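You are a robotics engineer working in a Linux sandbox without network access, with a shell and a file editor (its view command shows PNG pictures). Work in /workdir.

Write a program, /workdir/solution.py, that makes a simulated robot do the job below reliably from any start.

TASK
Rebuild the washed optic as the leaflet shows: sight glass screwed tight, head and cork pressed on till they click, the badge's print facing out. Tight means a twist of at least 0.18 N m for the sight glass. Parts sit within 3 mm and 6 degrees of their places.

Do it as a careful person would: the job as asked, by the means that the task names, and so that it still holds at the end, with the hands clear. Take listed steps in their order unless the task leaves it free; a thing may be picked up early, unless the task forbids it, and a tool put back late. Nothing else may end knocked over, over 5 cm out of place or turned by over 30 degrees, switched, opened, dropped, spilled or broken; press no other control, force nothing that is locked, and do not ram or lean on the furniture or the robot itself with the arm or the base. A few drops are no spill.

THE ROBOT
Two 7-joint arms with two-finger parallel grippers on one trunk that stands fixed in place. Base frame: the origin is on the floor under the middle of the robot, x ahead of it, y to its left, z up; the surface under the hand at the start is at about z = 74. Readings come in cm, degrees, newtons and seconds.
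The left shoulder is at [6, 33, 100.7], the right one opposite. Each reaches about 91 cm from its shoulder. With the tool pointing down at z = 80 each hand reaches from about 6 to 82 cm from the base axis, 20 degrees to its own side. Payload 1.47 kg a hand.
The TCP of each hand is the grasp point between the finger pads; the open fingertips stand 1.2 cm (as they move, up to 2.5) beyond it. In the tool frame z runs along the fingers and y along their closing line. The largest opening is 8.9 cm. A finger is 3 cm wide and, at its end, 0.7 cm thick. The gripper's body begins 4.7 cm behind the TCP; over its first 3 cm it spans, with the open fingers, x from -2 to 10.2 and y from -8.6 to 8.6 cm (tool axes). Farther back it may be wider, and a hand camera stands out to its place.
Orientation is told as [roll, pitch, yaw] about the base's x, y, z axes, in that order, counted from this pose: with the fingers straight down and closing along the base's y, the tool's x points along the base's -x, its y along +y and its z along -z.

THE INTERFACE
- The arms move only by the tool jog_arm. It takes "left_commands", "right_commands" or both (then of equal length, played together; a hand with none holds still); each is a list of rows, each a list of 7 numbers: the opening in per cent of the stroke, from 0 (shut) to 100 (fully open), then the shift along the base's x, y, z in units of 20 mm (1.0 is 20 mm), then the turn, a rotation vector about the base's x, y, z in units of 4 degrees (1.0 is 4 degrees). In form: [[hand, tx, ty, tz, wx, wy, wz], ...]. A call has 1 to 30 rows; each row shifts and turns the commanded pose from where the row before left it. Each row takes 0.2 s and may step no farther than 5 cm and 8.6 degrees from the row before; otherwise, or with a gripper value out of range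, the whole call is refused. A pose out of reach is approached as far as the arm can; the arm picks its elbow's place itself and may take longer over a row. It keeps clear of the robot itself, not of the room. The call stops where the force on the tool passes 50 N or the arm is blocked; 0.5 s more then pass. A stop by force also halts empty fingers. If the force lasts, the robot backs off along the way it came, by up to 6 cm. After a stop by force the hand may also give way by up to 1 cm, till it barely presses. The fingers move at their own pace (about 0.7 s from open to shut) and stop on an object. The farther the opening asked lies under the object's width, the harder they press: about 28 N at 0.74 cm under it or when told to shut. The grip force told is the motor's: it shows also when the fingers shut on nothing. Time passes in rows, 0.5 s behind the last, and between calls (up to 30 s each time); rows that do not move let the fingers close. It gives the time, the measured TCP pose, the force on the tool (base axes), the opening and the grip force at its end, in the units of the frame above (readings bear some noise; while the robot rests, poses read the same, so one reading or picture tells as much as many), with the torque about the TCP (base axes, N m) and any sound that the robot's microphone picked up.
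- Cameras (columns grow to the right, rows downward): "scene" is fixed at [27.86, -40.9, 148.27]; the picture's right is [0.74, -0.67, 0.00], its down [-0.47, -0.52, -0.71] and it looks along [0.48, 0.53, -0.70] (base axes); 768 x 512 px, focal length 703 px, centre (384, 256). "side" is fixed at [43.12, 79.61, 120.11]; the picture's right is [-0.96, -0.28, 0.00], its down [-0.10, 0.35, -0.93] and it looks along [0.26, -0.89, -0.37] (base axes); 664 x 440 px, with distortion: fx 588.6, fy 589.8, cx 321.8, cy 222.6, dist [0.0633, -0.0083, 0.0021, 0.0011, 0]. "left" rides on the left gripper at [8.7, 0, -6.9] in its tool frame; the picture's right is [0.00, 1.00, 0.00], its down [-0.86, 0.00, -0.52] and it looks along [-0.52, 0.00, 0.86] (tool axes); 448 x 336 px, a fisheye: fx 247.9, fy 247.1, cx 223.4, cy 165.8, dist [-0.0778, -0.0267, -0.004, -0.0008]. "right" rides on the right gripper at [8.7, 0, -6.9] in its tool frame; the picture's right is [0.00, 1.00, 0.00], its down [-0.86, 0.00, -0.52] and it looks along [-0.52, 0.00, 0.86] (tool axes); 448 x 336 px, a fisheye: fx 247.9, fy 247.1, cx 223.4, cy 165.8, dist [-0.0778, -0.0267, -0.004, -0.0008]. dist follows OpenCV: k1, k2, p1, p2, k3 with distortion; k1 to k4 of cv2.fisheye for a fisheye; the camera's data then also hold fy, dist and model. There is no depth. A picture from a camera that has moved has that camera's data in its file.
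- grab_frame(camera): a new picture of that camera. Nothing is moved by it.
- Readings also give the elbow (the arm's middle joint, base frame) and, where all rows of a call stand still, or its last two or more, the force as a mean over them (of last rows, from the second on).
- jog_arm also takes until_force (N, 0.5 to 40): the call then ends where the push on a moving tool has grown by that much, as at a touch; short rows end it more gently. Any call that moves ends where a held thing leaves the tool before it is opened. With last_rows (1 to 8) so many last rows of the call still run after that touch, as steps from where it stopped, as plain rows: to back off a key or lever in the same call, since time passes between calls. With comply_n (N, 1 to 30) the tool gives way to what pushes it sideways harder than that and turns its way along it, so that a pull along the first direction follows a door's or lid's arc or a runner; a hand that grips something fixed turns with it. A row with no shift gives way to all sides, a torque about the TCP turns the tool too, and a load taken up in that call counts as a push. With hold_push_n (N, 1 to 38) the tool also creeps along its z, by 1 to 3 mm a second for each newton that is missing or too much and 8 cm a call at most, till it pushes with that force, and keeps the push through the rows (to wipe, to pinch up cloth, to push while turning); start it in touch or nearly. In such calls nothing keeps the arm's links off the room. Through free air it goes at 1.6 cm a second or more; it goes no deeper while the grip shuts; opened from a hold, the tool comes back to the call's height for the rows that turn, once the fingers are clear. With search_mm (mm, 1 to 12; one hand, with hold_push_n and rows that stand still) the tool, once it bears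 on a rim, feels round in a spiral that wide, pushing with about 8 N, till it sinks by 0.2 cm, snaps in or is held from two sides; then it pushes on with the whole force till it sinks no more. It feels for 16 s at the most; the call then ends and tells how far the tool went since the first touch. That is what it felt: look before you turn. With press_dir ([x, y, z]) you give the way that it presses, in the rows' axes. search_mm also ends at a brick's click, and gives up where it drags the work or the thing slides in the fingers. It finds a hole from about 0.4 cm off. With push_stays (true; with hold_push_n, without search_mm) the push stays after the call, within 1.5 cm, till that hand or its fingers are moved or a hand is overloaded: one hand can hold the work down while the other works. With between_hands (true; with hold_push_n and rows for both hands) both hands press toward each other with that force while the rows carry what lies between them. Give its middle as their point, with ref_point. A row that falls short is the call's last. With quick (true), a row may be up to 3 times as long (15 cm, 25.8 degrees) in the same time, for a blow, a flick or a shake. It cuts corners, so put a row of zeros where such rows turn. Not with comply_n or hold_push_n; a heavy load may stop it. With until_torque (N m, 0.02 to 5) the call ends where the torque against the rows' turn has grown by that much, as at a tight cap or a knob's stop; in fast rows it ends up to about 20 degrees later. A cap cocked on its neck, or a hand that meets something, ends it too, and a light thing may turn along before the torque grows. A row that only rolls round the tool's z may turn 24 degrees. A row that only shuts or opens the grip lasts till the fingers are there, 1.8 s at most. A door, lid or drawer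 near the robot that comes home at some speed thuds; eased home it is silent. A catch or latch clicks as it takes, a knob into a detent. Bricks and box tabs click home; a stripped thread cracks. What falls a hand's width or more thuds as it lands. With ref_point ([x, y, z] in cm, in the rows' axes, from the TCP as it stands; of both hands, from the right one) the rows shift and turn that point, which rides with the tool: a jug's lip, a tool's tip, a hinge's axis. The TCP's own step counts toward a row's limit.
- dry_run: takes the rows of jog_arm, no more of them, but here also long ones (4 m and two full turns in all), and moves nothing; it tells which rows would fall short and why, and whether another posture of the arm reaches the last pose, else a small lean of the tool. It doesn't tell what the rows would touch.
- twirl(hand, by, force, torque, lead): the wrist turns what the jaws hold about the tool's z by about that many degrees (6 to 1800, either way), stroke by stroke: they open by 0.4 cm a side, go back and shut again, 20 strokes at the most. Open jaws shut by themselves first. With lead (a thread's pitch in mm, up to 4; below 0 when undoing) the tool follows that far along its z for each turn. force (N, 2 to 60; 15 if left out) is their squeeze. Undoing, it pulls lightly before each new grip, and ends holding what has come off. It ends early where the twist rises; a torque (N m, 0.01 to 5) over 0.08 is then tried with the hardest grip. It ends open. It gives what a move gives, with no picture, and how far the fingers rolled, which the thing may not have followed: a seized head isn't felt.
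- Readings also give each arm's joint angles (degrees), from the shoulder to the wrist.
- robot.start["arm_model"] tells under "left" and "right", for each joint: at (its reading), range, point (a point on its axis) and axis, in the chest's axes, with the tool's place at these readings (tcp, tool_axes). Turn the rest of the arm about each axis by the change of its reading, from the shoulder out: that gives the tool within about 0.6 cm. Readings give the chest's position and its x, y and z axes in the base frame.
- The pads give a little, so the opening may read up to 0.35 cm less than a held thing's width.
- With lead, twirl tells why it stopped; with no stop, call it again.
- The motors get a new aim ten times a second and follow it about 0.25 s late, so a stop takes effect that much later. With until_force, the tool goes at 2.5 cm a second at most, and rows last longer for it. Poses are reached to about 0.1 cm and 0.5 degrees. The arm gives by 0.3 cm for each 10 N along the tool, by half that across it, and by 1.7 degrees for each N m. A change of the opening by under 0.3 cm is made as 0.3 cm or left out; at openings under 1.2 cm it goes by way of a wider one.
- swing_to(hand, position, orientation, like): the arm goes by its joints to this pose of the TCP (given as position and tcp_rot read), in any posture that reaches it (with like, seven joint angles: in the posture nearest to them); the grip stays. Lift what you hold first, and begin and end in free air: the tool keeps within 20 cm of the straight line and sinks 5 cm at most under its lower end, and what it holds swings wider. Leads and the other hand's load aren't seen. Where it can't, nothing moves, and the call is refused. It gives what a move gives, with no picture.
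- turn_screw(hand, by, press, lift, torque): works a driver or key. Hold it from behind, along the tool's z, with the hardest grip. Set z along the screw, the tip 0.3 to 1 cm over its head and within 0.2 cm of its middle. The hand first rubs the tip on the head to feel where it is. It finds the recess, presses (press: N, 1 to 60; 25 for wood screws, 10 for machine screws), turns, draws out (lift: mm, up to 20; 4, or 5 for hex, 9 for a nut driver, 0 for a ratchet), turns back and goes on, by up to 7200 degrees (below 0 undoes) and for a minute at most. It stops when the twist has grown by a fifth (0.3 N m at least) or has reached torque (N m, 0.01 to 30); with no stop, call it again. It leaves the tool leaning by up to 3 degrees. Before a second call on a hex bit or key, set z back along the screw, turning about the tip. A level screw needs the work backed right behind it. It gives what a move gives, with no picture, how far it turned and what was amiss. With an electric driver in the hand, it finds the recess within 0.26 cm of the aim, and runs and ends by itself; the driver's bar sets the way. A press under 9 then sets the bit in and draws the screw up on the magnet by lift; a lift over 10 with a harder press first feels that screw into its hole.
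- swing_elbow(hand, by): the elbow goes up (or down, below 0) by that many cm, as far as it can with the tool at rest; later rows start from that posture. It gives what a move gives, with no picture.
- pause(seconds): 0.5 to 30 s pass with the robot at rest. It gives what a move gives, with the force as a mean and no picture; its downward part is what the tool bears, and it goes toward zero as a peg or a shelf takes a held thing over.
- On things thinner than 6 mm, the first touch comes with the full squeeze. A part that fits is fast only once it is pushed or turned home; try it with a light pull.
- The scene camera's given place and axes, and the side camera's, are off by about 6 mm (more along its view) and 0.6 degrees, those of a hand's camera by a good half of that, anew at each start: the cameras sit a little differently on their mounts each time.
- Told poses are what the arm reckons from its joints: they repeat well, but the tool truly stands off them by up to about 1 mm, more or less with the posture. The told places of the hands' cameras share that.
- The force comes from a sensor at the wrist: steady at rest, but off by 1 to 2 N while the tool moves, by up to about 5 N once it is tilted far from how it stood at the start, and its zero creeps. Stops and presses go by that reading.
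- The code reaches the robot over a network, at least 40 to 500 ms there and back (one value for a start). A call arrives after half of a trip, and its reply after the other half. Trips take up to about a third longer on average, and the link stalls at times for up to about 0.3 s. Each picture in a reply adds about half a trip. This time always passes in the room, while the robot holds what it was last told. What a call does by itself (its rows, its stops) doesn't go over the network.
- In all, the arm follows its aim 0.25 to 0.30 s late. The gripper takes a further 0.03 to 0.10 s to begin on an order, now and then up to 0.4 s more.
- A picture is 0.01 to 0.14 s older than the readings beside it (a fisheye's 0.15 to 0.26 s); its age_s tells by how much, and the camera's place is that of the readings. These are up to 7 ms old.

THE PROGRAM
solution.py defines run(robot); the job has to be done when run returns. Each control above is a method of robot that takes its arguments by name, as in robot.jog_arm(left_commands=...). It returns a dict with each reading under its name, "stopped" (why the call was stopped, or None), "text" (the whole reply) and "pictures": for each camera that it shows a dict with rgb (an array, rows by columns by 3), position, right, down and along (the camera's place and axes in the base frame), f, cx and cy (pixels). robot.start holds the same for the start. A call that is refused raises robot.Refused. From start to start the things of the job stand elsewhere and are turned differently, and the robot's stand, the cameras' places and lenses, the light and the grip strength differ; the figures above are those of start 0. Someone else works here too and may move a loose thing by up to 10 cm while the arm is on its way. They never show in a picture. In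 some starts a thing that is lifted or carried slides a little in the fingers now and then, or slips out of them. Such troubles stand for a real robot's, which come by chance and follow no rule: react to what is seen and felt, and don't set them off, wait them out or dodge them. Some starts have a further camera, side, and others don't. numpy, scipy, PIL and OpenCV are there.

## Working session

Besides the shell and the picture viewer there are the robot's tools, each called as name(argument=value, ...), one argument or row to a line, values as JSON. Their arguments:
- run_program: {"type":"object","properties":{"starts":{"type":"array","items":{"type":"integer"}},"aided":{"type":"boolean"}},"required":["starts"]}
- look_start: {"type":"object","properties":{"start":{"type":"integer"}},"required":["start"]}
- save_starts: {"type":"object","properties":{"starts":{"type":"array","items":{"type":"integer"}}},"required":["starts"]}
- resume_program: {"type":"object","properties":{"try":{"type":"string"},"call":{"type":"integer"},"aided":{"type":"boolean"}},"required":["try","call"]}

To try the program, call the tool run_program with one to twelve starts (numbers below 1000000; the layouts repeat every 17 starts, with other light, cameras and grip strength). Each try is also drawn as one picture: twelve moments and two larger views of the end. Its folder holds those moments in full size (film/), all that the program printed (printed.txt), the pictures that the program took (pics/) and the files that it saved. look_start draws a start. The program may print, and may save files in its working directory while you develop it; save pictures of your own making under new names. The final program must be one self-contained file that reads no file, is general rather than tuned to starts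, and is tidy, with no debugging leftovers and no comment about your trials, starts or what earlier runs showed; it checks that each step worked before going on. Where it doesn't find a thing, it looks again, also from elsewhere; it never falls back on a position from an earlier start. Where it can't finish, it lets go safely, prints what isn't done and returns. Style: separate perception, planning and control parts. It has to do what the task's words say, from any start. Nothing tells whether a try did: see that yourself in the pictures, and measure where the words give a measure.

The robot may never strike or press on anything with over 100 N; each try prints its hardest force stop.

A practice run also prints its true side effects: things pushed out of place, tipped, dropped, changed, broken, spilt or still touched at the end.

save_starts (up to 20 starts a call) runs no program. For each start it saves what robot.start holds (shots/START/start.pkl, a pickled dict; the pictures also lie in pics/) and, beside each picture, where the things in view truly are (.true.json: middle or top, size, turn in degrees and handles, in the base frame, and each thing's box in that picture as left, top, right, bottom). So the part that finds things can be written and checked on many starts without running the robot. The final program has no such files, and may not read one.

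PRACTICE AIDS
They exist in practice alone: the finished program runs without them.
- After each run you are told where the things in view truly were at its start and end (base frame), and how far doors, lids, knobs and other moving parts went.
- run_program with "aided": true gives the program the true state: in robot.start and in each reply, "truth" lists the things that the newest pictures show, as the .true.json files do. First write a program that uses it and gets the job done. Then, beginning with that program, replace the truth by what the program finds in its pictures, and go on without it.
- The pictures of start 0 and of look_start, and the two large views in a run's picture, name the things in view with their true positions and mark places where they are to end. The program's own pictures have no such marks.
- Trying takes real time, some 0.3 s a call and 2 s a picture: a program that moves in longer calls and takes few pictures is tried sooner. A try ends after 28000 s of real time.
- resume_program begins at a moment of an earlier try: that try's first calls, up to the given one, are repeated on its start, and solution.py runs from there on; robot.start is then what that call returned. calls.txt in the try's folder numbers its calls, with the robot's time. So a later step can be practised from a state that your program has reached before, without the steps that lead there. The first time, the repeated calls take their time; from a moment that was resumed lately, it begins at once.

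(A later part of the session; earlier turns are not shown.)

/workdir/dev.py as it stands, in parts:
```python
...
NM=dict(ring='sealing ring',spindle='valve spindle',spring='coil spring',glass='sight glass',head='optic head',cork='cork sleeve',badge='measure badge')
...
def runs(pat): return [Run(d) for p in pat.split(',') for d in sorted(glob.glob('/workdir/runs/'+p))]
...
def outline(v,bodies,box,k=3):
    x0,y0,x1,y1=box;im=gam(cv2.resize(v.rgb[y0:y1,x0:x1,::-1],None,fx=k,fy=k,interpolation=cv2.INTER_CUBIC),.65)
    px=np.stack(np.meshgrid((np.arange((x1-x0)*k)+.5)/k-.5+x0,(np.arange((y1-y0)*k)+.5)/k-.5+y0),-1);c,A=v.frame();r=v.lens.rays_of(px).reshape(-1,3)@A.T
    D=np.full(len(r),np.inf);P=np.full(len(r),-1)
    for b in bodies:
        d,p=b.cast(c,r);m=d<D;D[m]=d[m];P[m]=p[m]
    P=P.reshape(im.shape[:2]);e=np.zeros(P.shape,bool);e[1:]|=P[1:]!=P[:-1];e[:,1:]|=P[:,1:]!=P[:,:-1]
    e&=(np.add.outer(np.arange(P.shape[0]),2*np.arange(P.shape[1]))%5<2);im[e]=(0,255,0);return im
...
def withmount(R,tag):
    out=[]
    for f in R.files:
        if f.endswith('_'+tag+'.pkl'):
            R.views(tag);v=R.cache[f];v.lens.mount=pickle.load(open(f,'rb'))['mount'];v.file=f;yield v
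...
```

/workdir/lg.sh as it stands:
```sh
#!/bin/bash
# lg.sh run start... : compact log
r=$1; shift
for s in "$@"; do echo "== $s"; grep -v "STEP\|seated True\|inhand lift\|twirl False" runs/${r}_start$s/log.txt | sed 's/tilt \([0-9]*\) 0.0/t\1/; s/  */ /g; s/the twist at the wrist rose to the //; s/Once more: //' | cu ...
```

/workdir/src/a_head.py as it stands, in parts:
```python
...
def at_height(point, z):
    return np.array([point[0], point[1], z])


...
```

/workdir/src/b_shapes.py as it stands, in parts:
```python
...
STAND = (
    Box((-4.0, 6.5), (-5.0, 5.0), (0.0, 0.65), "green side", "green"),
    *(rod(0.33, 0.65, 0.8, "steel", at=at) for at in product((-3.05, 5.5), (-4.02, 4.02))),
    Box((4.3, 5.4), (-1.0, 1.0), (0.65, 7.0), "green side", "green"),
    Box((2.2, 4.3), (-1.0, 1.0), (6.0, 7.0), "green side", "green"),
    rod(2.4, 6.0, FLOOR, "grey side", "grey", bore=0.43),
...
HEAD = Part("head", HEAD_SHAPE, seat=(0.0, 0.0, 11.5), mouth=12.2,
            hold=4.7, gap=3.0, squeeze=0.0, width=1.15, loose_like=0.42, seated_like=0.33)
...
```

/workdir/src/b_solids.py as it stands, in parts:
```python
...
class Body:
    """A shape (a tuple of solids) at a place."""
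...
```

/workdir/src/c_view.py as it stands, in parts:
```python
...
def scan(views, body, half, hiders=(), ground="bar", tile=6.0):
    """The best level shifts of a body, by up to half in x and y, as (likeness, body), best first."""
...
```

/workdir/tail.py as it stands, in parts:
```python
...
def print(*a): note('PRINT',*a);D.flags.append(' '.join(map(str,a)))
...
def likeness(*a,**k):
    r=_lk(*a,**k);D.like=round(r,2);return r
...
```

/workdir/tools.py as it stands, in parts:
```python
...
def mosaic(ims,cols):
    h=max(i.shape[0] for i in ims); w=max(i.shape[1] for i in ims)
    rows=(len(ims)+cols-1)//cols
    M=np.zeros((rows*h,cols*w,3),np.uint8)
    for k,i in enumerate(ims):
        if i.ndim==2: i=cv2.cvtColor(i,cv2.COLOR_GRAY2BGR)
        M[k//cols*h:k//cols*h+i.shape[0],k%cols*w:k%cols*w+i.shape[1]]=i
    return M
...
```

run_program(
  starts=[18,19,20,21,22,23,24,26,32,34],
  aided=true,
)

```text
start 18: the program ran to its end; ended at 615 s after 343 calls; force stops 0; side effects: none; picture: runs/024_start18/film.png
truly, at the start (base frame, cm): sealing ring middle [64.2, 19.6, 77.1], turned 115.0 degrees; valve spindle middle [69.5, 15.0, 78.3], turned 90.0 degrees; coil spring middle [63.7, 15.0, 77.7], turned 90.0 degrees; measure badge middle [69.5, 20.6, 76.2], turned -90.0 degrees; sight glass middle [53.0, 0.8, 76.1], turned 68.0 degrees; optic head middle [73.2, 5.1, 76.2], turned 42.0 degrees; cork sleeve middle [58.4, -5.8, 75.2], turned 101.0 degrees; thumb nut middle [62.0, 50.0, 91.2], turned -90.0 degrees; tasting glass middle [58.0, -25.5, 77.5], turned 90.0 degrees; top cover middle [62.0, 55.0, 90.5], turned -90.0 degrees
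truly, at the end (base frame, cm): sealing ring middle [61.5, 3.1, 81.8], turned -165.0 degrees; valve spindle middle [61.5, 3.0, 82.1], turned 90.0 degrees; coil spring middle [61.4, 3.0, 83.5], turned 90.0 degrees; measure badge middle [56.9, 3.1, 81.7], turned -90.0 degrees; sight glass middle [61.5, 3.0, 84.1], turned 52.0 degrees; optic head middle [61.5, 3.0, 87.7], turned -55.0 degrees; cork sleeve middle [61.5, 3.0, 88.4], turned 18.0 degrees; thumb nut middle [62.0, 50.0, 91.2], turned -90.0 degrees; thumb nut middle [62.0, 60.0, 91.2], turned -90.0 degrees; top cover middle [62.0, 55.0, 90.5], turned -90.0 degrees; steel barrel middle [62.0, 55.0, 83.7], turned -90.0 degrees; piston middle [62.0, 55.0, 87.6], turned -90.0 degrees
615s taps {'cork': 1, 'badge': 2} ['Once more: the cork has been moved.', 'The optic is rebuilt.']

start 19: the program ran to its end; ended at 577 s after 312 calls; force stops 0; side effects: none; picture: runs/024_start19/film.png
truly, at the start (base frame, cm): sealing ring middle [59.3, 20.7, 77.2], turned 83.0 degrees; valve spindle middle [64.5, 15.0, 78.3], turned 90.0 degrees; coil spring middle [58.7, 15.0, 77.7], turned 90.0 degrees; measure badge middle [64.5, 20.6, 76.2], turned -90.0 degrees; sight glass middle [47.0, -1.8, 76.1], turned -75.0 degrees; optic head middle [59.3, -10.9, 76.2], turned -157.0 degrees; cork sleeve middle [58.6, -5.2, 75.2], turned 92.0 degrees; thumb nut middle [57.0, 50.0, 91.2], turned -90.0 degrees; top cover middle [57.0, 55.0, 90.5], turned -90.0 degrees; tasting glass middle [53.0, -25.5, 77.5], turned 90.0 degrees; steel barrel middle [57.0, 55.0, 83.7], turned -90.0 degrees; thumb nut middle [57.0, 60.0, 91.2], turned -90.0 degrees; tasting glass middle [61.8, -25.5, 77.5],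 turned 90.0 degrees; piston middle [57.0, 55.0, 87.6], turned -90.0 degrees; valve cage middle [57.0, 55.0, 78.7], turned -90.0 degrees; tasting glass middle [70.6, -25.5, 77.5], turned 90.0 degrees
truly, at the end (base frame, cm): sealing ring middle [56.5, 3.1, 81.8], turned -67.0 degrees; valve spindle middle [56.5, 3.1, 82.1], turned 90.0 degrees; coil spring middle [56.5, 3.0, 83.5], turned 90.0 degrees; measure badge middle [51.9, 3.0, 81.7], turned -90.0 degrees; sight glass middle [56.5, 3.0, 84.1], turned -95.0 degrees; optic head middle [56.5, 3.0, 87.7], turned 109.0 degrees; cork sleeve middle [56.5, 3.0, 88.4], turned 8.0 degrees; thumb nut middle [57.0, 50.0, 91.2], turned -90.0 degrees; thumb nut middle [57.0, 60.0, 91.2], turned -90.0 degrees; top cover middle [57.0, 55.0, 90.5], turned -90.0 degrees; steel barrel middle [57.0, 55.0, 83.7], turned -90.0 degrees; piston middle [57.0, 55.0, 87.6], turned -90.0 degrees; valve cage middle [57.0, 55.0, 78.7], turned -90.0 degrees; flight board middle [56.0, -50.0, 75.1], turned -90.0 degrees
577s taps {'badge': 3} ['Once more: the sealing ring is not in the fingers.', 'The optic is rebuilt.']

start 20: the program ran to its end; ended at 662 s after 349 calls; force stops 0; side effects: none; picture: runs/024_start20/film.png
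truly, at the start (base frame, cm): sealing ring middle [68.7, 20.8, 77.2], turned 90.0 degrees; valve spindle middle [74.5, 15.0, 78.3], turned 90.0 degrees; coil spring middle [68.7, 15.0, 77.7], turned 90.0 degrees; measure badge middle [74.5, 20.6, 76.2], turned -90.0 degrees; sight glass middle [60.4, -4.8, 76.1], turned 44.0 degrees; optic head middle [78.2, -1.0, 76.2], turned -165.0 degrees; cork sleeve middle [66.5, -13.8, 75.2], turned -28.0 degrees; tasting glass middle [63.0, -25.5, 77.5], turned 90.0 degrees; thumb nut middle [67.0, 60.0, 91.2], turned -90.0 degrees; top cover middle [67.0, 55.0, 90.5], turned -90.0 degrees; thumb nut middle [67.0, 50.0, 91.2], turned -90.0 degrees; tasting glass middle [71.8, -25.5, 77.5], turned 90.0 degrees; steel barrel middle [67.0, 55.0, 83.7], turned -90.0 degrees; piston middle [67.0, 55.0, 87.6], turned -90.0 degrees
truly, at the end (base frame, cm): sealing ring middle [66.5, 3.0, 81.8], turned 80.0 degrees; valve spindle middle [66.5, 3.0, 82.1], turned 90.0 degrees; coil spring middle [66.4, 3.0, 83.5], turned 90.0 degrees; measure badge middle [74.5, 20.6, 76.2], turned -90.0 degrees; sight glass middle [66.5, 3.0, 84.1], turned -15.0 degrees; optic head middle [78.2, -1.0, 76.2], turned -165.0 degrees; cork sleeve middle [66.5, -13.8, 75.2], turned -28.0 degrees; thumb nut middle [67.0, 50.0, 91.2], turned -90.0 degrees; thumb nut middle [67.0, 60.0, 91.2], turned -90.0 degrees; top cover middle [67.0, 55.0, 90.5], turned -90.0 degrees
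662s taps {} ['Once more: the head has been moved.', 'Once more: the head has been moved.', 'Once more: the head has been moved.', 'Once more: the head has been moved.', 'Once more: the head has been moved.', 'Once more: the head has been moved.', 'Once more: the head has been moved.', 'Once more: the head has been moved.', 'Stopped: the head could not be fitted. Not fitted: head, cork, badge.']

start 21: the program ran to its end; ended at 688 s after 323 calls; force stops 0; side effects: none; picture: runs/024_start21/film.png
truly, at the start (base frame, cm): sealing ring middle [63.7, 10.8, 77.2], turned 90.0 degrees; valve spindle middle [69.5, 5.0, 78.3], turned 90.0 degrees; coil spring middle [63.7, 5.0, 77.7], turned 90.0 degrees; measure badge middle [69.5, 10.6, 76.2], turned -90.0 degrees; sight glass middle [54.3, -14.2, 76.1], turned 51.0 degrees; optic head middle [66.7, 17.8, 76.2], turned -55.0 degrees; cork sleeve middle [78.8, 1.0, 75.2], turned 121.0 degrees; thumb nut middle [62.0, 40.0, 91.2], turned -90.0 degrees; tasting glass middle [58.0, -35.5, 77.5], turned 90.0 degrees; top cover middle [62.0, 45.0, 90.5], turned -90.0 degrees; steel barrel middle [62.0, 45.0, 83.7], turned -90.0 degrees; thumb nut middle [62.0, 50.0, 91.2], turned -90.0 degrees; piston middle [62.0, 45.0, 87.6], turned -90.0 degrees; tasting glass middle [66.8, -35.5, 77.5], turned 90.0 degrees; valve cage middle [62.0, 45.0, 78.7], turned -90.0 degrees
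truly, at the end (base frame, cm): sealing ring middle [61.5, -7.0, 81.8], turned 90.0 degrees; valve spindle middle [61.5, -7.0, 82.1], turned 82.0 degrees; coil spring middle [61.5, -7.0, 83.5], turned 90.0 degrees; measure badge middle [56.9, -7.0, 81.7], turned -90.0 degrees; sight glass middle [61.5, -7.0, 84.1], turned 6.0 degrees; optic head middle [61.5, -7.0, 87.7], turned -127.0 degrees; cork sleeve middle [61.5, -7.0, 88.4], turned 130.0 degrees; thumb nut middle [62.0, 50.0, 91.2], turned -90.0 degrees; top cover middle [62.0, 45.0, 90.5], turned -90.0 degrees; thumb nut middle [62.0, 40.0, 91.2], turned -90.0 degrees; steel barrel middle [62.0, 45.0, 83.7], turned -90.0 degrees; piston middle [62.0, 45.0, 87.6], turned -90.0 degrees
688s taps {'spindle': 2} ['The optic is rebuilt.']

start 22: the program ran to its end; ended at 429 s after 168 calls; force stops 0; side effects: none; picture: runs/024_start22/film.png
truly, at the start (base frame, cm): sealing ring middle [60.7, 21.1, 77.0], turned 96.0 degrees; valve spindle middle [64.5, 15.0, 78.3], turned 90.0 degrees; coil spring middle [58.7, 15.0, 77.7], turned 90.0 degrees; measure badge middle [64.5, 20.6, 76.2], turned -90.0 degrees; sight glass middle [45.6, 3.5, 76.1], turned 42.0 degrees; optic head middle [47.4, -7.4, 76.2], turned -39.0 degrees; cork sleeve middle [55.9, -10.7, 75.2], turned 59.0 degrees; tasting glass middle [53.0, -25.5, 77.5], turned 90.0 degrees; tasting glass middle [61.8, -25.5, 77.5], turned 90.0 degrees; thumb nut middle [57.0, 50.0, 91.2], turned -90.0 degrees; tasting glass middle [70.6, -25.5, 77.5], turned 90.0 degrees; top cover middle [57.0, 55.0, 90.5], turned -90.0 degrees; red miniature middle [70.5, -34.0, 79.3], turned -90.0 degrees; thumb nut middle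 [57.0, 60.0, 91.2], turned -90.0 degrees; steel barrel middle [57.0, 55.0, 83.7], turned -90.0 degrees
truly, at the end (base frame, cm): sealing ring middle [56.4, 3.0, 81.8], turned 82.0 degrees; valve spindle middle [56.5, 3.0, 82.1], turned 90.0 degrees; coil spring middle [56.4, 3.0, 83.5], turned 90.0 degrees; measure badge middle [64.5, 20.6, 76.2], turned -90.0 degrees; sight glass middle [56.5, 3.0, 84.1], turned 1.0 degrees; optic head middle [47.4, -7.4, 76.2], turned -39.0 degrees; cork sleeve middle [55.9, -10.7, 75.2], turned 59.0 degrees; thumb nut middle [57.0, 50.0, 91.2], turned -90.0 degrees; thumb nut middle [57.0, 60.0, 91.2], turned -90.0 degrees; top cover middle [57.0, 55.0, 90.5], turned -90.0 degrees; steel barrel middle [57.0, 55.0, 83.7], turned -90.0 degrees; piston middle [57.0, 55.0, 87.6], turned -90.0 degrees; flight board middle [56.0, -50.0, 75.1], turned -90.0 degrees
429s taps {} ['Stopped: the sight glass does not screw tight. Not fitted: sight glass, head, cork, badge.']

start 23: the program ran to its end; ended at 672 s after 329 calls; force stops 0; side effects: none; picture: runs/024_start23/film.png
truly, at the start (base frame, cm): sealing ring middle [62.9, 25.4, 77.1], turned 97.0 degrees; valve spindle middle [69.5, 20.0, 78.3], turned 90.0 degrees; coil spring middle [63.7, 20.0, 77.7], turned 90.0 degrees; measure badge middle [69.5, 25.6, 76.2], turned -90.0 degrees; sight glass middle [50.4, 11.3, 76.1], turned -24.0 degrees; optic head middle [76.8, 28.2, 76.2], turned 33.0 degrees; cork sleeve middle [75.5, -0.5, 75.2], turned 165.0 degrees; tasting glass middle [58.0, -20.5, 77.5], turned 90.0 degrees; thumb nut middle [62.0, 55.0, 91.2], turned -90.0 degrees
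truly, at the end (base frame, cm): sealing ring middle [61.5, 8.0, 81.8], turned 76.0 degrees; valve spindle middle [61.5, 8.0, 82.1], turned 86.0 degrees; coil spring middle [61.5, 8.0, 83.5], turned 88.0 degrees; measure badge middle [56.9, 8.1, 81.7], turned -90.0 degrees; sight glass middle [61.5, 8.0, 84.1], turned -25.0 degrees; optic head middle [61.5, 8.0, 87.7], turned -38.0 degrees; cork sleeve middle [61.5, 8.0, 88.4], turned 165.0 degrees; thumb nut middle [62.0, 55.0, 91.2], turned -90.0 degrees; top cover middle [62.0, 60.0, 90.5], turned -90.0 degrees; thumb nut middle [62.0, 65.0, 91.2], turned -90.0 degrees; steel barrel middle [62.0, 60.0, 83.7], turned -90.0 degrees; piston middle [62.0, 60.0, 87.6], turned -90.0 degrees
672s taps {'spindle': 1} ['The optic is rebuilt.']

start 24: the program ran to its end; ended at 873 s after 474 calls; force stops 0; side effects: none; picture: runs/024_start24/film.png
truly, at the start (base frame, cm): sealing ring middle [64.2, 20.4, 77.2], turned 108.0 degrees; valve spindle middle [69.5, 15.0, 78.3], turned 90.0 degrees; coil spring middle [63.7, 15.0, 77.7], turned 90.0 degrees; measure badge middle [69.5, 20.6, 76.2], turned -90.0 degrees; sight glass middle [77.2, -1.9, 76.1], turned -85.0 degrees; optic head middle [66.6, -9.4, 76.2], turned 30.0 degrees; cork sleeve middle [67.1, -19.3, 75.2], turned 6.0 degrees; thumb nut middle [62.0, 60.0, 91.2], turned -90.0 degrees; top cover middle [62.0, 55.0, 90.5], turned -90.0 degrees; thumb nut middle [62.0, 50.0, 91.2], turned -90.0 degrees; steel barrel middle [62.0, 55.0, 83.7], turned -90.0 degrees; piston middle [62.0, 55.0, 87.6], turned -90.0 degrees; valve cage middle [62.0, 55.0, 78.7], turned -90.0 degrees; tasting glass middle [58.0, -25.5, 77.5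], turned 90.0 degrees
truly, at the end (base frame, cm): sealing ring middle [61.5, 3.1, 81.8], turned 153.0 degrees; valve spindle middle [61.5, 3.0, 82.1], turned 90.0 degrees; coil spring middle [61.5, 3.0, 83.5], turned 90.0 degrees; measure badge middle [56.9, 3.0, 81.7], turned -90.0 degrees; sight glass middle [61.5, 3.0, 84.1], turned -99.0 degrees; optic head middle [61.5, 3.0, 87.7], turned 31.0 degrees; cork sleeve middle [61.5, 3.0, 88.4], turned 108.0 degrees; thumb nut middle [62.0, 50.0, 91.2], turned -90.0 degrees; thumb nut middle [62.0, 60.0, 91.2], turned -90.0 degrees; top cover middle [62.0, 55.0, 90.5], turned -90.0 degrees; steel barrel middle [62.0, 55.0, 83.7], turned -90.0 degrees; piston middle [62.0, 55.0, 87.6], turned -90.0 degrees
872s taps {'spindle': 1, 'cork': 14, 'badge': 1} ['Once more: the cork is not in the fingers.', 'Once more: the cork is not where it was.', 'search', 'The optic is rebuilt.']

start 26: the program ran to its end; ended at 793 s after 443 calls; force stops 0; side effects: none; picture: runs/024_start26/film.png
truly, at the start (base frame, cm): sealing ring middle [64.9, 15.9, 77.1], turned 90.0 degrees; valve spindle middle [69.5, 10.0, 78.3], turned 90.0 degrees; coil spring middle [63.7, 10.0, 77.7], turned 90.0 degrees; measure badge middle [69.5, 15.6, 76.2], turned -90.0 degrees; sight glass middle [69.6, -15.4, 76.1], turned 99.0 degrees; optic head middle [72.6, -22.2, 76.2], turned -75.0 degrees; cork sleeve middle [53.1, -18.2, 75.2], turned -71.0 degrees; thumb nut middle [62.0, 45.0, 91.2], turned -90.0 degrees; tasting glass middle [58.0, -30.5, 77.5], turned 90.0 degrees; top cover middle [62.0, 50.0, 90.5], turned -90.0 degrees; steel barrel middle [62.0, 50.0, 83.7], turned -90.0 degrees;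 tasting glass middle [66.8, -30.5, 77.5], turned 90.0 degrees; piston middle [62.0, 50.0, 87.6], turned -90.0 degrees; thumb nut middle [62.0, 55.0, 91.2], turned -90.0 degrees; valve cage middle [62.0, 50.0, 78.7], turned -90.0 degrees
truly, at the end (base frame, cm): sealing ring middle [61.5, -2.0, 81.8], turned 66.0 degrees; valve spindle middle [61.5, -2.0, 82.1], turned 90.0 degrees; coil spring middle [61.5, -2.1, 83.5], turned 90.0 degrees; measure badge middle [56.9, -2.0, 81.7], turned -90.0 degrees; sight glass middle [61.5, -2.0, 84.1], turned -174.0 degrees; optic head middle [61.5, -2.0, 87.7], turned 6.0 degrees; cork sleeve middle [61.5, -2.0, 88.4], turned -88.0 degrees; thumb nut middle [62.0, 55.0, 91.2], turned -90.0 degrees; top cover middle [62.0, 50.0, 90.5], turned -90.0 degrees; thumb nut middle [62.0, 45.0, 91.2], turned -90.0 degrees; steel barrel middle [62.0, 50.0, 83.7], turned -90.0 degrees; piston middle [62.0, 50.0, 87.6], turned -90.0 degrees
793s taps {'spindle': 1, 'badge': 11} ['Once more: the sealing ring is not in the fingers.', 'Once more: the cork has been moved.', 'Once more: the cork has been moved.', 'The optic is rebuilt.']

start 32: the program ran to its end; ended at 721 s after 406 calls; force stops 0; side effects: none; picture: runs/024_start32/film.png
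truly, at the start (base frame, cm): sealing ring middle [69.8, 20.5, 77.1], turned 70.0 degrees; valve spindle middle [74.5, 15.0, 78.3], turned 90.0 degrees; coil spring middle [68.7, 15.0, 77.7], turned 90.0 degrees; measure badge middle [74.5, 20.6, 76.2], turned -90.0 degrees; sight glass middle [51.6, -13.2, 76.1], turned -165.0 degrees; optic head middle [75.6, -17.3, 76.2], turned -149.0 degrees; cork sleeve middle [77.7, -1.4, 75.2], turned 118.0 degrees; thumb nut middle [67.0, 60.0, 91.2], turned -90.0 degrees; top cover middle [67.0, 55.0, 90.5], turned -90.0 degrees; thumb nut middle [67.0, 50.0, 91.2], turned -90.0 degrees; steel barrel middle [67.0, 55.0, 83.7], turned -90.0 degrees; piston middle [67.0, 55.0, 87.6], turned -90.0 degrees; tasting glass middle [63.0, -25.5, 77.5], turned 90.0 degrees; valve cage middle [67.0, 55.0, 78.7], turned -90.0 degrees
truly, at the end (base frame, cm): sealing ring middle [66.5, 3.0, 81.8], turned -88.0 degrees; valve spindle middle [66.5, 3.0, 82.1], turned 90.0 degrees; coil spring middle [66.4, 3.0, 83.5], turned 90.0 degrees; measure badge middle [61.9, 3.0, 81.7], turned -90.0 degrees; sight glass middle [66.5, 3.0, 84.1], turned -171.0 degrees; optic head middle [66.5, 3.0, 87.7], turned -55.0 degrees; cork sleeve middle [66.5, 3.0, 88.4], turned -104.0 degrees; thumb nut middle [67.0, 50.0, 91.2], turned -90.0 degrees; thumb nut middle [67.0, 60.0, 91.2], turned -90.0 degrees; top cover middle [67.0, 55.0, 90.5], turned -90.0 degrees
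721s taps {'spindle': 1, 'cork': 12} ['The optic is rebuilt.']

start 34: the program ran to its end; ended at 716 s after 380 calls; force stops 0; side effects: none; picture: runs/024_start34/film.png
truly, at the start (base frame, cm): sealing ring middle [63.5, 26.2, 77.2], turned 91.0 degrees; valve spindle middle [69.5, 20.0, 78.3], turned 90.0 degrees; coil spring middle [63.7, 20.0, 77.7], turned 90.0 degrees; measure badge middle [69.5, 25.6, 76.2], turned -90.0 degrees; sight glass middle [65.2, -12.3, 76.1], turned -94.0 degrees; optic head middle [73.6, 8.0, 76.2], turned -17.0 degrees; cork sleeve middle [80.1, 3.7, 75.2], turned 122.0 degrees; tasting glass middle [58.0, -20.5, 77.5], turned 90.0 degrees; thumb nut middle [62.0, 55.0, 91.2], turned -90.0 degrees; tasting glass middle [66.8, -20.5, 77.5], turned 90.0 degrees; top cover middle [62.0, 60.0, 90.5], turned -90.0 degrees
truly, at the end (base frame, cm): sealing ring middle [61.5, 8.0, 81.8], turned -5.0 degrees; valve spindle middle [61.5, 8.0, 82.1], turned 86.0 degrees; coil spring middle [61.5, 7.9, 83.5], turned 88.0 degrees; measure badge middle [56.9, 8.0, 81.7], turned -90.0 degrees; sight glass middle [61.5, 8.0, 84.1], turned -13.0 degrees; optic head middle [61.5, 8.0, 87.7], turned -56.0 degrees; cork sleeve middle [61.5, 8.0, 88.4], turned 108.0 degrees; steel barrel middle [62.0, 60.0, 83.7], turned -90.0 degrees
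715s taps {} ['The optic is rebuilt.']
```

```bash
cd /workdir && ./lg.sh 024 20 22 24 | cut -c1-2600; awk '/STEP sight/{f=1} f' runs/024_start22/calls.log | grep -A4 "until_force': 2.5" | cut -c1-260 | head; for s in 19 26; do grep -B7 "ring is not in" runs/024_start$s/calls.log | cut -c1-200; done;  grep -B5 "cork is not in" runs/024_start24/calls.log | cut -c1-200
```

```text
== 20
 nests [-0.04 -0.07 -0.01] [-0.04 -0.07 -0.01] [-0.04 -0.07 -0.01]| stand [66.41 2.98 73.99] err [-0.09 -0.02 -0.01] -0.1 tray 0.05 left mount [ 0.03 -0.04 0.25 0.02 0.01 0.18]| ring 3.0 [-0.09 0. -0.07] tilt 0 0.2 0.93| inhand over [0. 0.04 0. ] tilt 0 w 2.01 g 5.0| spot 2.0 [-0.04 -0.04 -0.01] t0 0.78| took left yaw 0 lean 2 [-0.07 -0. 8.07]| inhand over [-0.1 -0.01 -0.03] tilt 0 w 0.59 g 27.3| spot 2.0 [-0.04 -0.07 -0.01] t0 0.61| took left yaw 0 lean 0 [-0.05 0. 4.07]| inhand over [ 0.02 0.06 -0.08] tilt 1 w 1.21 g 18.1| spot 2.0 [-0.16 -0.04 -0.01] t0 0.75| took left yaw 55 lean 0 [-0.01 -0.02 4.54]| inhand over [-0.09 0.02 -0.05] tilt 0 w 3.52 g 27.5| twirl True 86.48 torque asked for| spot 2.0 [-0.06 -0.17 -0.01] t0 0.78| PRINT the head has been moved.| spot 2.0 [-0.04 -0.16 -0.01] t0 0.78| PRINT the head has been moved.| spot 2.0 [-0.05 -0.22 -0.01] t0 0.77| PRINT the head has been moved.| spot 2.0 [-0.04 -0.22 -0.01] t0 0.76| PRINT the head has been moved.| spot 2.0 [-0.02 -0.18 -0.01] t0 0.79| PRINT the head has been moved.| spot 2.0 [-0.08 -0.2 -0.01] t0 0.79| PRINT the head has been moved.| spot 2.0 [-0.09 -0.11 -0.01] t0 0.8| PRINT the head has been moved.| spot 2.0 [-0.03 -0.12 -0.01] t0 0.79| PRINT the head has been moved.| PRINT Stopped: the head could not be fitted. Not fitted: head, cork, badge.|
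== 22
 nests [-0.06 -0.18 0.04] [-0.06 -0.19 0.04] [-0.06 -0.18 0.04]| stand [56.38 2.91 74.04] err [-0.12 -0.09 0.04] -0.09 tray 0.04 left mount [-0.28 -0.11 -0.03 -0. 0.09 0.02]| ring 3.0 [-0.04 -0.11 -0.01] tilt 17 17.0 0.88| inhand over [-0.04 0.05 0.1 ] tilt 3 w 2.11 g 4.8| spot 2.0 [-0.06 -0.11 0.04] t0 0.78| took left yaw 0 lean 0 [-0. 0. 8.1]| inhand over [-0.03 0.05 0.06] tilt 0 w 0.59 g 26.4| spot 2.0 [-0.06 -0.19 0.04] t0 0.57| took left yaw 0 lean 0 [-0.04 0. 3.97]| inhand over [-0.04 0.13 0.06] tilt 1 w 1.18 g 18.5| spot 2.0 [-0.1 -0.06 0.04] t0 0.77| took left yaw 0 lean 0 [-0.02 0. 4.56]| inhand over [-0.05 0.04 -0.01] tilt 0 w 3.59 g 27.3| twirl True 87.12 torque asked for| PRINT Stopped: the sight glass does not screw tight. Not fitted: sight glass, head, cork, badge.|
== 24
 nests [0.02 0.04 0.01] [0.02 0.05 0.01] [0.03 0.04 0.01]| stand [61.51 3.05 74.01] err [0.01 0.05 0.01] -0.13 tray -0.07 left mount [-0.14 -0.02 0.18 -0.3 0.2 -0.04]| ring 3.0 [-0.01 0.06 -0.03] tilt 11 15.6 0.89| inhand over [-0.07 -0.08 0.02] tilt 16 w 2.15 g 2.9| spot 2.0 [-0.02 0.07 0.01] t0 0.76| took left yaw 0 lean 0 [0.04 0. 8.09]| inhand over [-0.02 -0.04 -0.05] tilt 0 w 0.59 g 27.3| blocked [0. 0.] [ 0.07 -0.01 -1.03]| spot 2.0 [0.02 0.05 0.01] t0 0.59| took left yaw 0 lean 0 [-0. 0. 3.94]| inhand over [ 0.05 -0.05 -0.02] tilt 0 w 1.21 g 18.2| spot 2.0 [0.15 0.02 0.01] t0 0.78| took right yaw 9 lean 16 [-0.55 -0.08 4.58]| spot 2.0 [0.01 0.01 0.01] t0 0.72| took left yaw 0 lean 0 [-0.02 0. 4.57]| inhand over [ 0.06 -0.03 0.01] tilt 0 w 3.55 g 22.2| twirl True 86.71 torque asked for| spot 2.0 [0.17 0.12 0.01] t0 0.73| took right yaw 0 lean 0 [-0.05 0. 4.7 ]| spot 2.0 [0.08 0.08 0.01] t0 0.68| took left yaw 0 lean 0 [-0.03 0. 4.74]| inhand over [ 0.03 -0.05 0.05] tilt 0 w 1.17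 g 28.1| press True 89.84| top 0.02| spot 2.0 [0.24 0.17 0.01] t0 0.78| took right yaw -92 lean 0 [0. 0.05 3.36]| PRINT the cork is not in the fingers.| spot 2.0 None None| spot 12.0 None None| PRINT the cork is not where it was.| spot 2.0 [0.02 0.02 0.01] t0 0.84| took left yaw 0 lean 0 [-0.07 0. 3.48]| inhand over [ 0.04 -0.01 -0.01] tilt 0 w 1.95 g 24.6| blocked [0. 0.] [-0.01 0.01 -1.39]| blocked [ 0.06 -0. ] [ 0.1 0.01 -1.01]| blocked [-0.09 -0.01] [-0.05 0. -1. ]| blocked [ 0. -0.05] [ 0.03 -0.05 -1.05]| blocked [-0.04 0.05] [ 0.01 0.03 -1.39]| blocked [-0.07 0.08] [ 0.02 0.03 -1.12]| blocked [-0.1 0.1] [-0.04 0.05 -0.99]| blocked [-0.13 -0.02] [-0.08 -0.03 -0.98]| blocked [-0.01 0.12] [ 0.03 0.09 -1.02]| blocked [ 0.04 -0.02] [ 0.07 0.02 -1.02]| blocked [-0.04 -0.08] [-0.04 -0.05 -1.02]| blocked [-0.09 0.09] [-0. 0.07 -1.03]| blocked [ 0.04 -0.06] [ 0.04 -0.07 -1.02]| blocked [-0.13 0.08] [-0.06 0.09 -0.94]| inhand over [ 0.07 -0.02 0.06] tilt 0 w 1.95 g 24.8| search 90.85| press True 90.71| top 0.01| spot 2.0 [-0.09 0.06 0.01] t0 0.84| took left yaw 0 lean 0 [-0.02 0. 4.44]| inhand over [-0.11 0.02 -0. ] tilt 0 w 3.59 g 22.1| blocked [0. 0.] [ 0.05 -0.02 -0.78]| PRINT The optic is rebuilt.|
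155 321s l jog_ 14r g2.80 d[0.0,0.0,-2.0] t[0.0,0.0,0.0] {'until_force': 2.5} -> [56.35,2.94,87.21] [-0.1,0.0,0.1] F[0.4,-0.3,-0.3] w3.59 g27.4 ['stopped in row 9 (left']
156 383s l twir {'hand': 'left','by': 1400.0,'force': 20.0,'torque': 0.28,'lead': 1.5} -> [56.45,2.96,87.08] [-0.6,-0.6,-40.3] F[0.6,-0.2,-0.2] w5.4 g0.0 ['fingers rolled: 940.0','strokes: 6']
#   twirl False 87.08 None
157 409s l twir {'hand': 'left','by': 1400.0,'force': 20.0,'torque': 0.28,'lead': 1.5} -> [56.33,2.92,87.12] [-0.3,0.0,12.3] F[0.5,-0.4,0.1] w5.37 g0.1 ['fingers rolled: 138.0','strokes: 3','stopped: the twist at the wrist rose to the torque asked for']
#   twirl True 87.12 the twist at the wrist rose to the torque asked for
69 139s l jog_ 3r g4.60 d[1.51,-0.23,-0.09] t[0.9,8.9,-15.5]  -> [60.15,20.57,88.44] [0.2,-8.9,166.5] F[0.0,-1.0,-0.2] w4.61 g0.1 
70 140s l jog_ 2r g4.60 d[0.05,-0.05,-5.15] t[0.0,0.0,0.0]  -> [60.2,20.48,83.28] [0.2,-8.9,166.5] F[0.0,-0.8,0.0] w4.56 g0.0 
71 141s l jog_ 1r g4.60 d[-0.45,0.15,-2.95] t[0.0,0.0,0.0]  -> [59.78,20.65,80.41] [0.2,-8.8,166.6] F[-0.1,-0.9,0.2] w4.61 g0.1 
72 143s l jog_ 8r g4.60 d[-0.19,0.02,-1.07] t[0.0,0.0,0.0] {'until_force': 2.5} -> [59.56,20.65,79.29] [0.2,-8.9,166.6] F[0.0,-0.7,-0.2] w4.56 g0.0 
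73 144s l jog_ 1r g2.70 d[0.0,0.0,0.0] t[0.0,0.0,0.0]  -> [59.59,20.64,79.35] [0.3,-8.8,166.5] F[-1.0,-0.8,2.0] w2.88 g18.9 
74 145s l jog_ 1r g2.10 d[0.04,-0.01,0.25] t[0.0,0.0,0.0]  -> [59.66,20.58,79.56] [0.1,-8.8,166.6] F[-0.2,-0.3,0.2] w2.09 g5.1 
75 147s l jog_ 4r g2.10 d[0.6,-0.15,3.95] t[0.0,0.0,0.0]  -> [60.17,20.52,83.48] [0.1,-8.8,166.6] F[-0.4,-1.1,-0.3] w2.11 g0.0 ['stopped in row 4 (left hand): the held thing left the tool; the command
# PRINT Once more: the sealing ring is not in the fingers.
68 143s l jog_ 26r g4.60 d[3.64,0.23,-0.02] t[-26.9,9.0,-173.9]  -> [67.31,16.03,88.47] [-2.7,15.8,3.6] F[0.1,-0.1,0.0] w4.61 g0.1 
69 144s l jog_ 2r g4.60 d[0.03,0.04,-5.62] t[0.5,1.6,-0.1]  -> [67.32,16.1,82.78] [-2.2,17.3,3.8] F[0.0,-0.2,-0.1] w4.61 g0.0 
70 145s l jog_ 1r g4.60 d[-1.15,-0.11,-2.69] t[1.7,5.9,-0.6]  -> [66.2,15.96,80.04] [0.3,22.9,4.1] F[-0.5,-0.4,-1.3] w4.61 g0.1 
71 147s l jog_ 7r g4.60 d[-0.42,0.0,-0.87] t[0.0,0.0,0.0] {'until_force': 2.5} -> [65.77,16.03,79.31] [0.3,22.9,4.1] F[0.2,0.0,-0.2] w4.61 g0.2 
72 149s l jog_ 1r g2.70 d[0.0,0.0,0.0] t[0.0,0.0,0.0]  -> [65.85,16.0,79.39] [0.1,22.8,4.2] F[2.4,-1.0,2.3] w3.57 g27.3 
73 151s l jog_ 1r g2.10 d[0.1,0.01,0.23] t[0.0,0.0,0.0]  -> [65.91,16.03,79.58] [0.3,22.9,4.1] F[0.2,0.1,0.9] w2.2 g3.1 ['stopped in row 1 (left hand): the held thing left the tool; the commanded pose
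74 152s l jog_ 4r g2.10 d[1.56,0.11,3.68] t[0.0,0.0,0.0]  -> [66.21,16.09,80.21] [0.2,22.9,4.1] F[-0.3,0.1,-0.5] w2.03 g0.0 ['stopped in row 1 (left hand): the held thing left the tool; the commanded 
# PRINT Once more: the sealing ring is not in the fingers.
#   inhand lift [-0.13 -0.04  0.01] tilt 0 w 2.03 g 24.4 
312 616s r jog_ 3r g1.00 d[0.0,0.0,6.63] t[1.8,-7.8,-0.0]  -> [67.34,-19.09,89.02] [7.6,2.3,-92.1] F[0.3,0.2,0.5] w2.03 g25.1 
313 617s r jog_ 3r g1.00 d[0.01,-0.04,6.22] t[0.0,0.0,0.0]  -> [67.27,-19.2,95.17] [7.6,2.3,-92.1] F[0.4,0.4,0.3] w2.03 g24.6 
314 620s r jog_ 14r g1.00 d[-19.32,7.2,0.07] t[-8.2,6.1,92.0]  -> [47.98,-11.97,95.35] [0.4,0.1,-0.4] F[0.4,0.2,0.2] w2.03 g24.9 
315 622s r jog_ 6r g1.00 d[-0.03,-0.03,-16.48] t[0.0,0.0,0.0]  -> [48.02,-12.05,78.72] [0.4,0.0,-0.3] F[0.2,0.2,0.2] w1.91 g0.1 
# PRINT Once more: the cork is not in the fingers.
```

```bash
cd /workdir && cat > t6.py <<'E'
from dev import *
R=runs('024_start20')[0];ims=[]
for v in list(withmount(R,'head_take'))[:2]+list(withmount(runs('023_start8')[0],'head_take'))[:1]:
    t=v.truth[NM['head']];b=Body(HEAD.shape,at_height(t['centre'],74.))
    f=scan([v],b,(1.5,1.5),[Body(STAND,R.C)])[:3]
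    print(v.cam,v.pose,[(round(s,2),x.position-b.position) for s,x in f],likeness([v],b))
    ims.append(outline(v,[b],(100,120,350,336),2))
cv2.imwrite('v/a.png',mosaic(ims,3))
E
python t6.py; ./lg.sh 024 26 32 | grep -o "blocked[^|]*" | tr '\n' '|'
```

```text
right Pose(position=array([77.49, -1.19, 78.6 ]), yaw=np.float64(173.61745279818487), tilt=array([ -2.11, -19.69,   0.  ])) [(0.38, array([-1.28, -1.12,  0.  ])), (0.36, array([-1.12,  0.82,  0.  ])), (0.34, array([-0.08, -0.23,  0.  ]))] 0.2546628713607788
right Pose(position=array([77.47, -1.09, 78.67]), yaw=np.float64(173.89999999999998), tilt=array([ -2.14, -19.99,   0.  ])) [(0.37, array([-1.12,  0.82,  0.  ])), (0.36, array([-1.28, -1.12,  0.  ])), (0.35, array([-0.08, -0.23,  0.  ]))] 0.26559633016586304
right Pose(position=array([ 68.12, -15.44,  78.62]), yaw=np.float64(-89.30000000000001), tilt=array([ 0.3,  0. , -0. ])) [(0.32, array([-0.08, -0.07,  0.  ])), (0.21, array([ 0.67, -1.42,  0.  ])), (0.2, array([-0.67, -1.42,  0.  ]))] 0.31935322284698486
blocked [0. 0.] [ 0.04 -0.02 -1.06]|blocked [0. 0.] [ 0.05 -0.04 -0.59]|blocked [-0.06 0.01] [ 0. 0.01 -0.61]|blocked [-0.11 0.01] [-0.13 -0.01 -0.59]|blocked [-0.08 0.01] [-0.1 -0.02 -0.58]|blocked [0.11 0.04] [ 0.14 0.05 -0.61]|blocked [-0.05 0.03] [-0.13 -0.02 -0.59]|blocked [-0.01 0.04] [ 0.01 0.1 -0.61]|blocked [-0.04 -0.02] [-0.02 -0. -0.59]|blocked [ 0.12 -0.04] [ 0.11 -0.08 -0.6 ]|blocked [-0.22 0.01] [-0.14 -0.02 -0.59]|blocked [0.05 0.09] [ 0.07 0.05 -0.61]|blocked [0. 0.] [ 0.06 0. -1.1 ]|blocked [0. 0.] [-0.01 -0. -1. ]|blocked [0.06 0. ] [ 0.03 -0.02 -1.04]|blocked [0.11 0.01] [ 0.11 0.04 -1.08]|blocked [ 0.15 -0.02] [ 0.2 0.02 -1. ]|blocked [ 0.09 -0.03] [ 0.12 -0.02 -1.05]|blocked [0.06 0.07] [ 0.06 0.06 -1.11]|blocked [0.07 0.11] [ 0.06 0.07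 -1.14]|blocked [0.06 0.15] [ 0.08 0.08 -1.03]|blocked [0.01 0.13] [ 0.06 0.04 -1.08]|blocked [-0. 0.16] [ 0.05 0.11 -0.95]|blocked [0.05 0.05] [ 0.05 0.12 -0.98]|blocked [ 0.05 -0.01] [ 0.01 -0.02 -0.97]|
```

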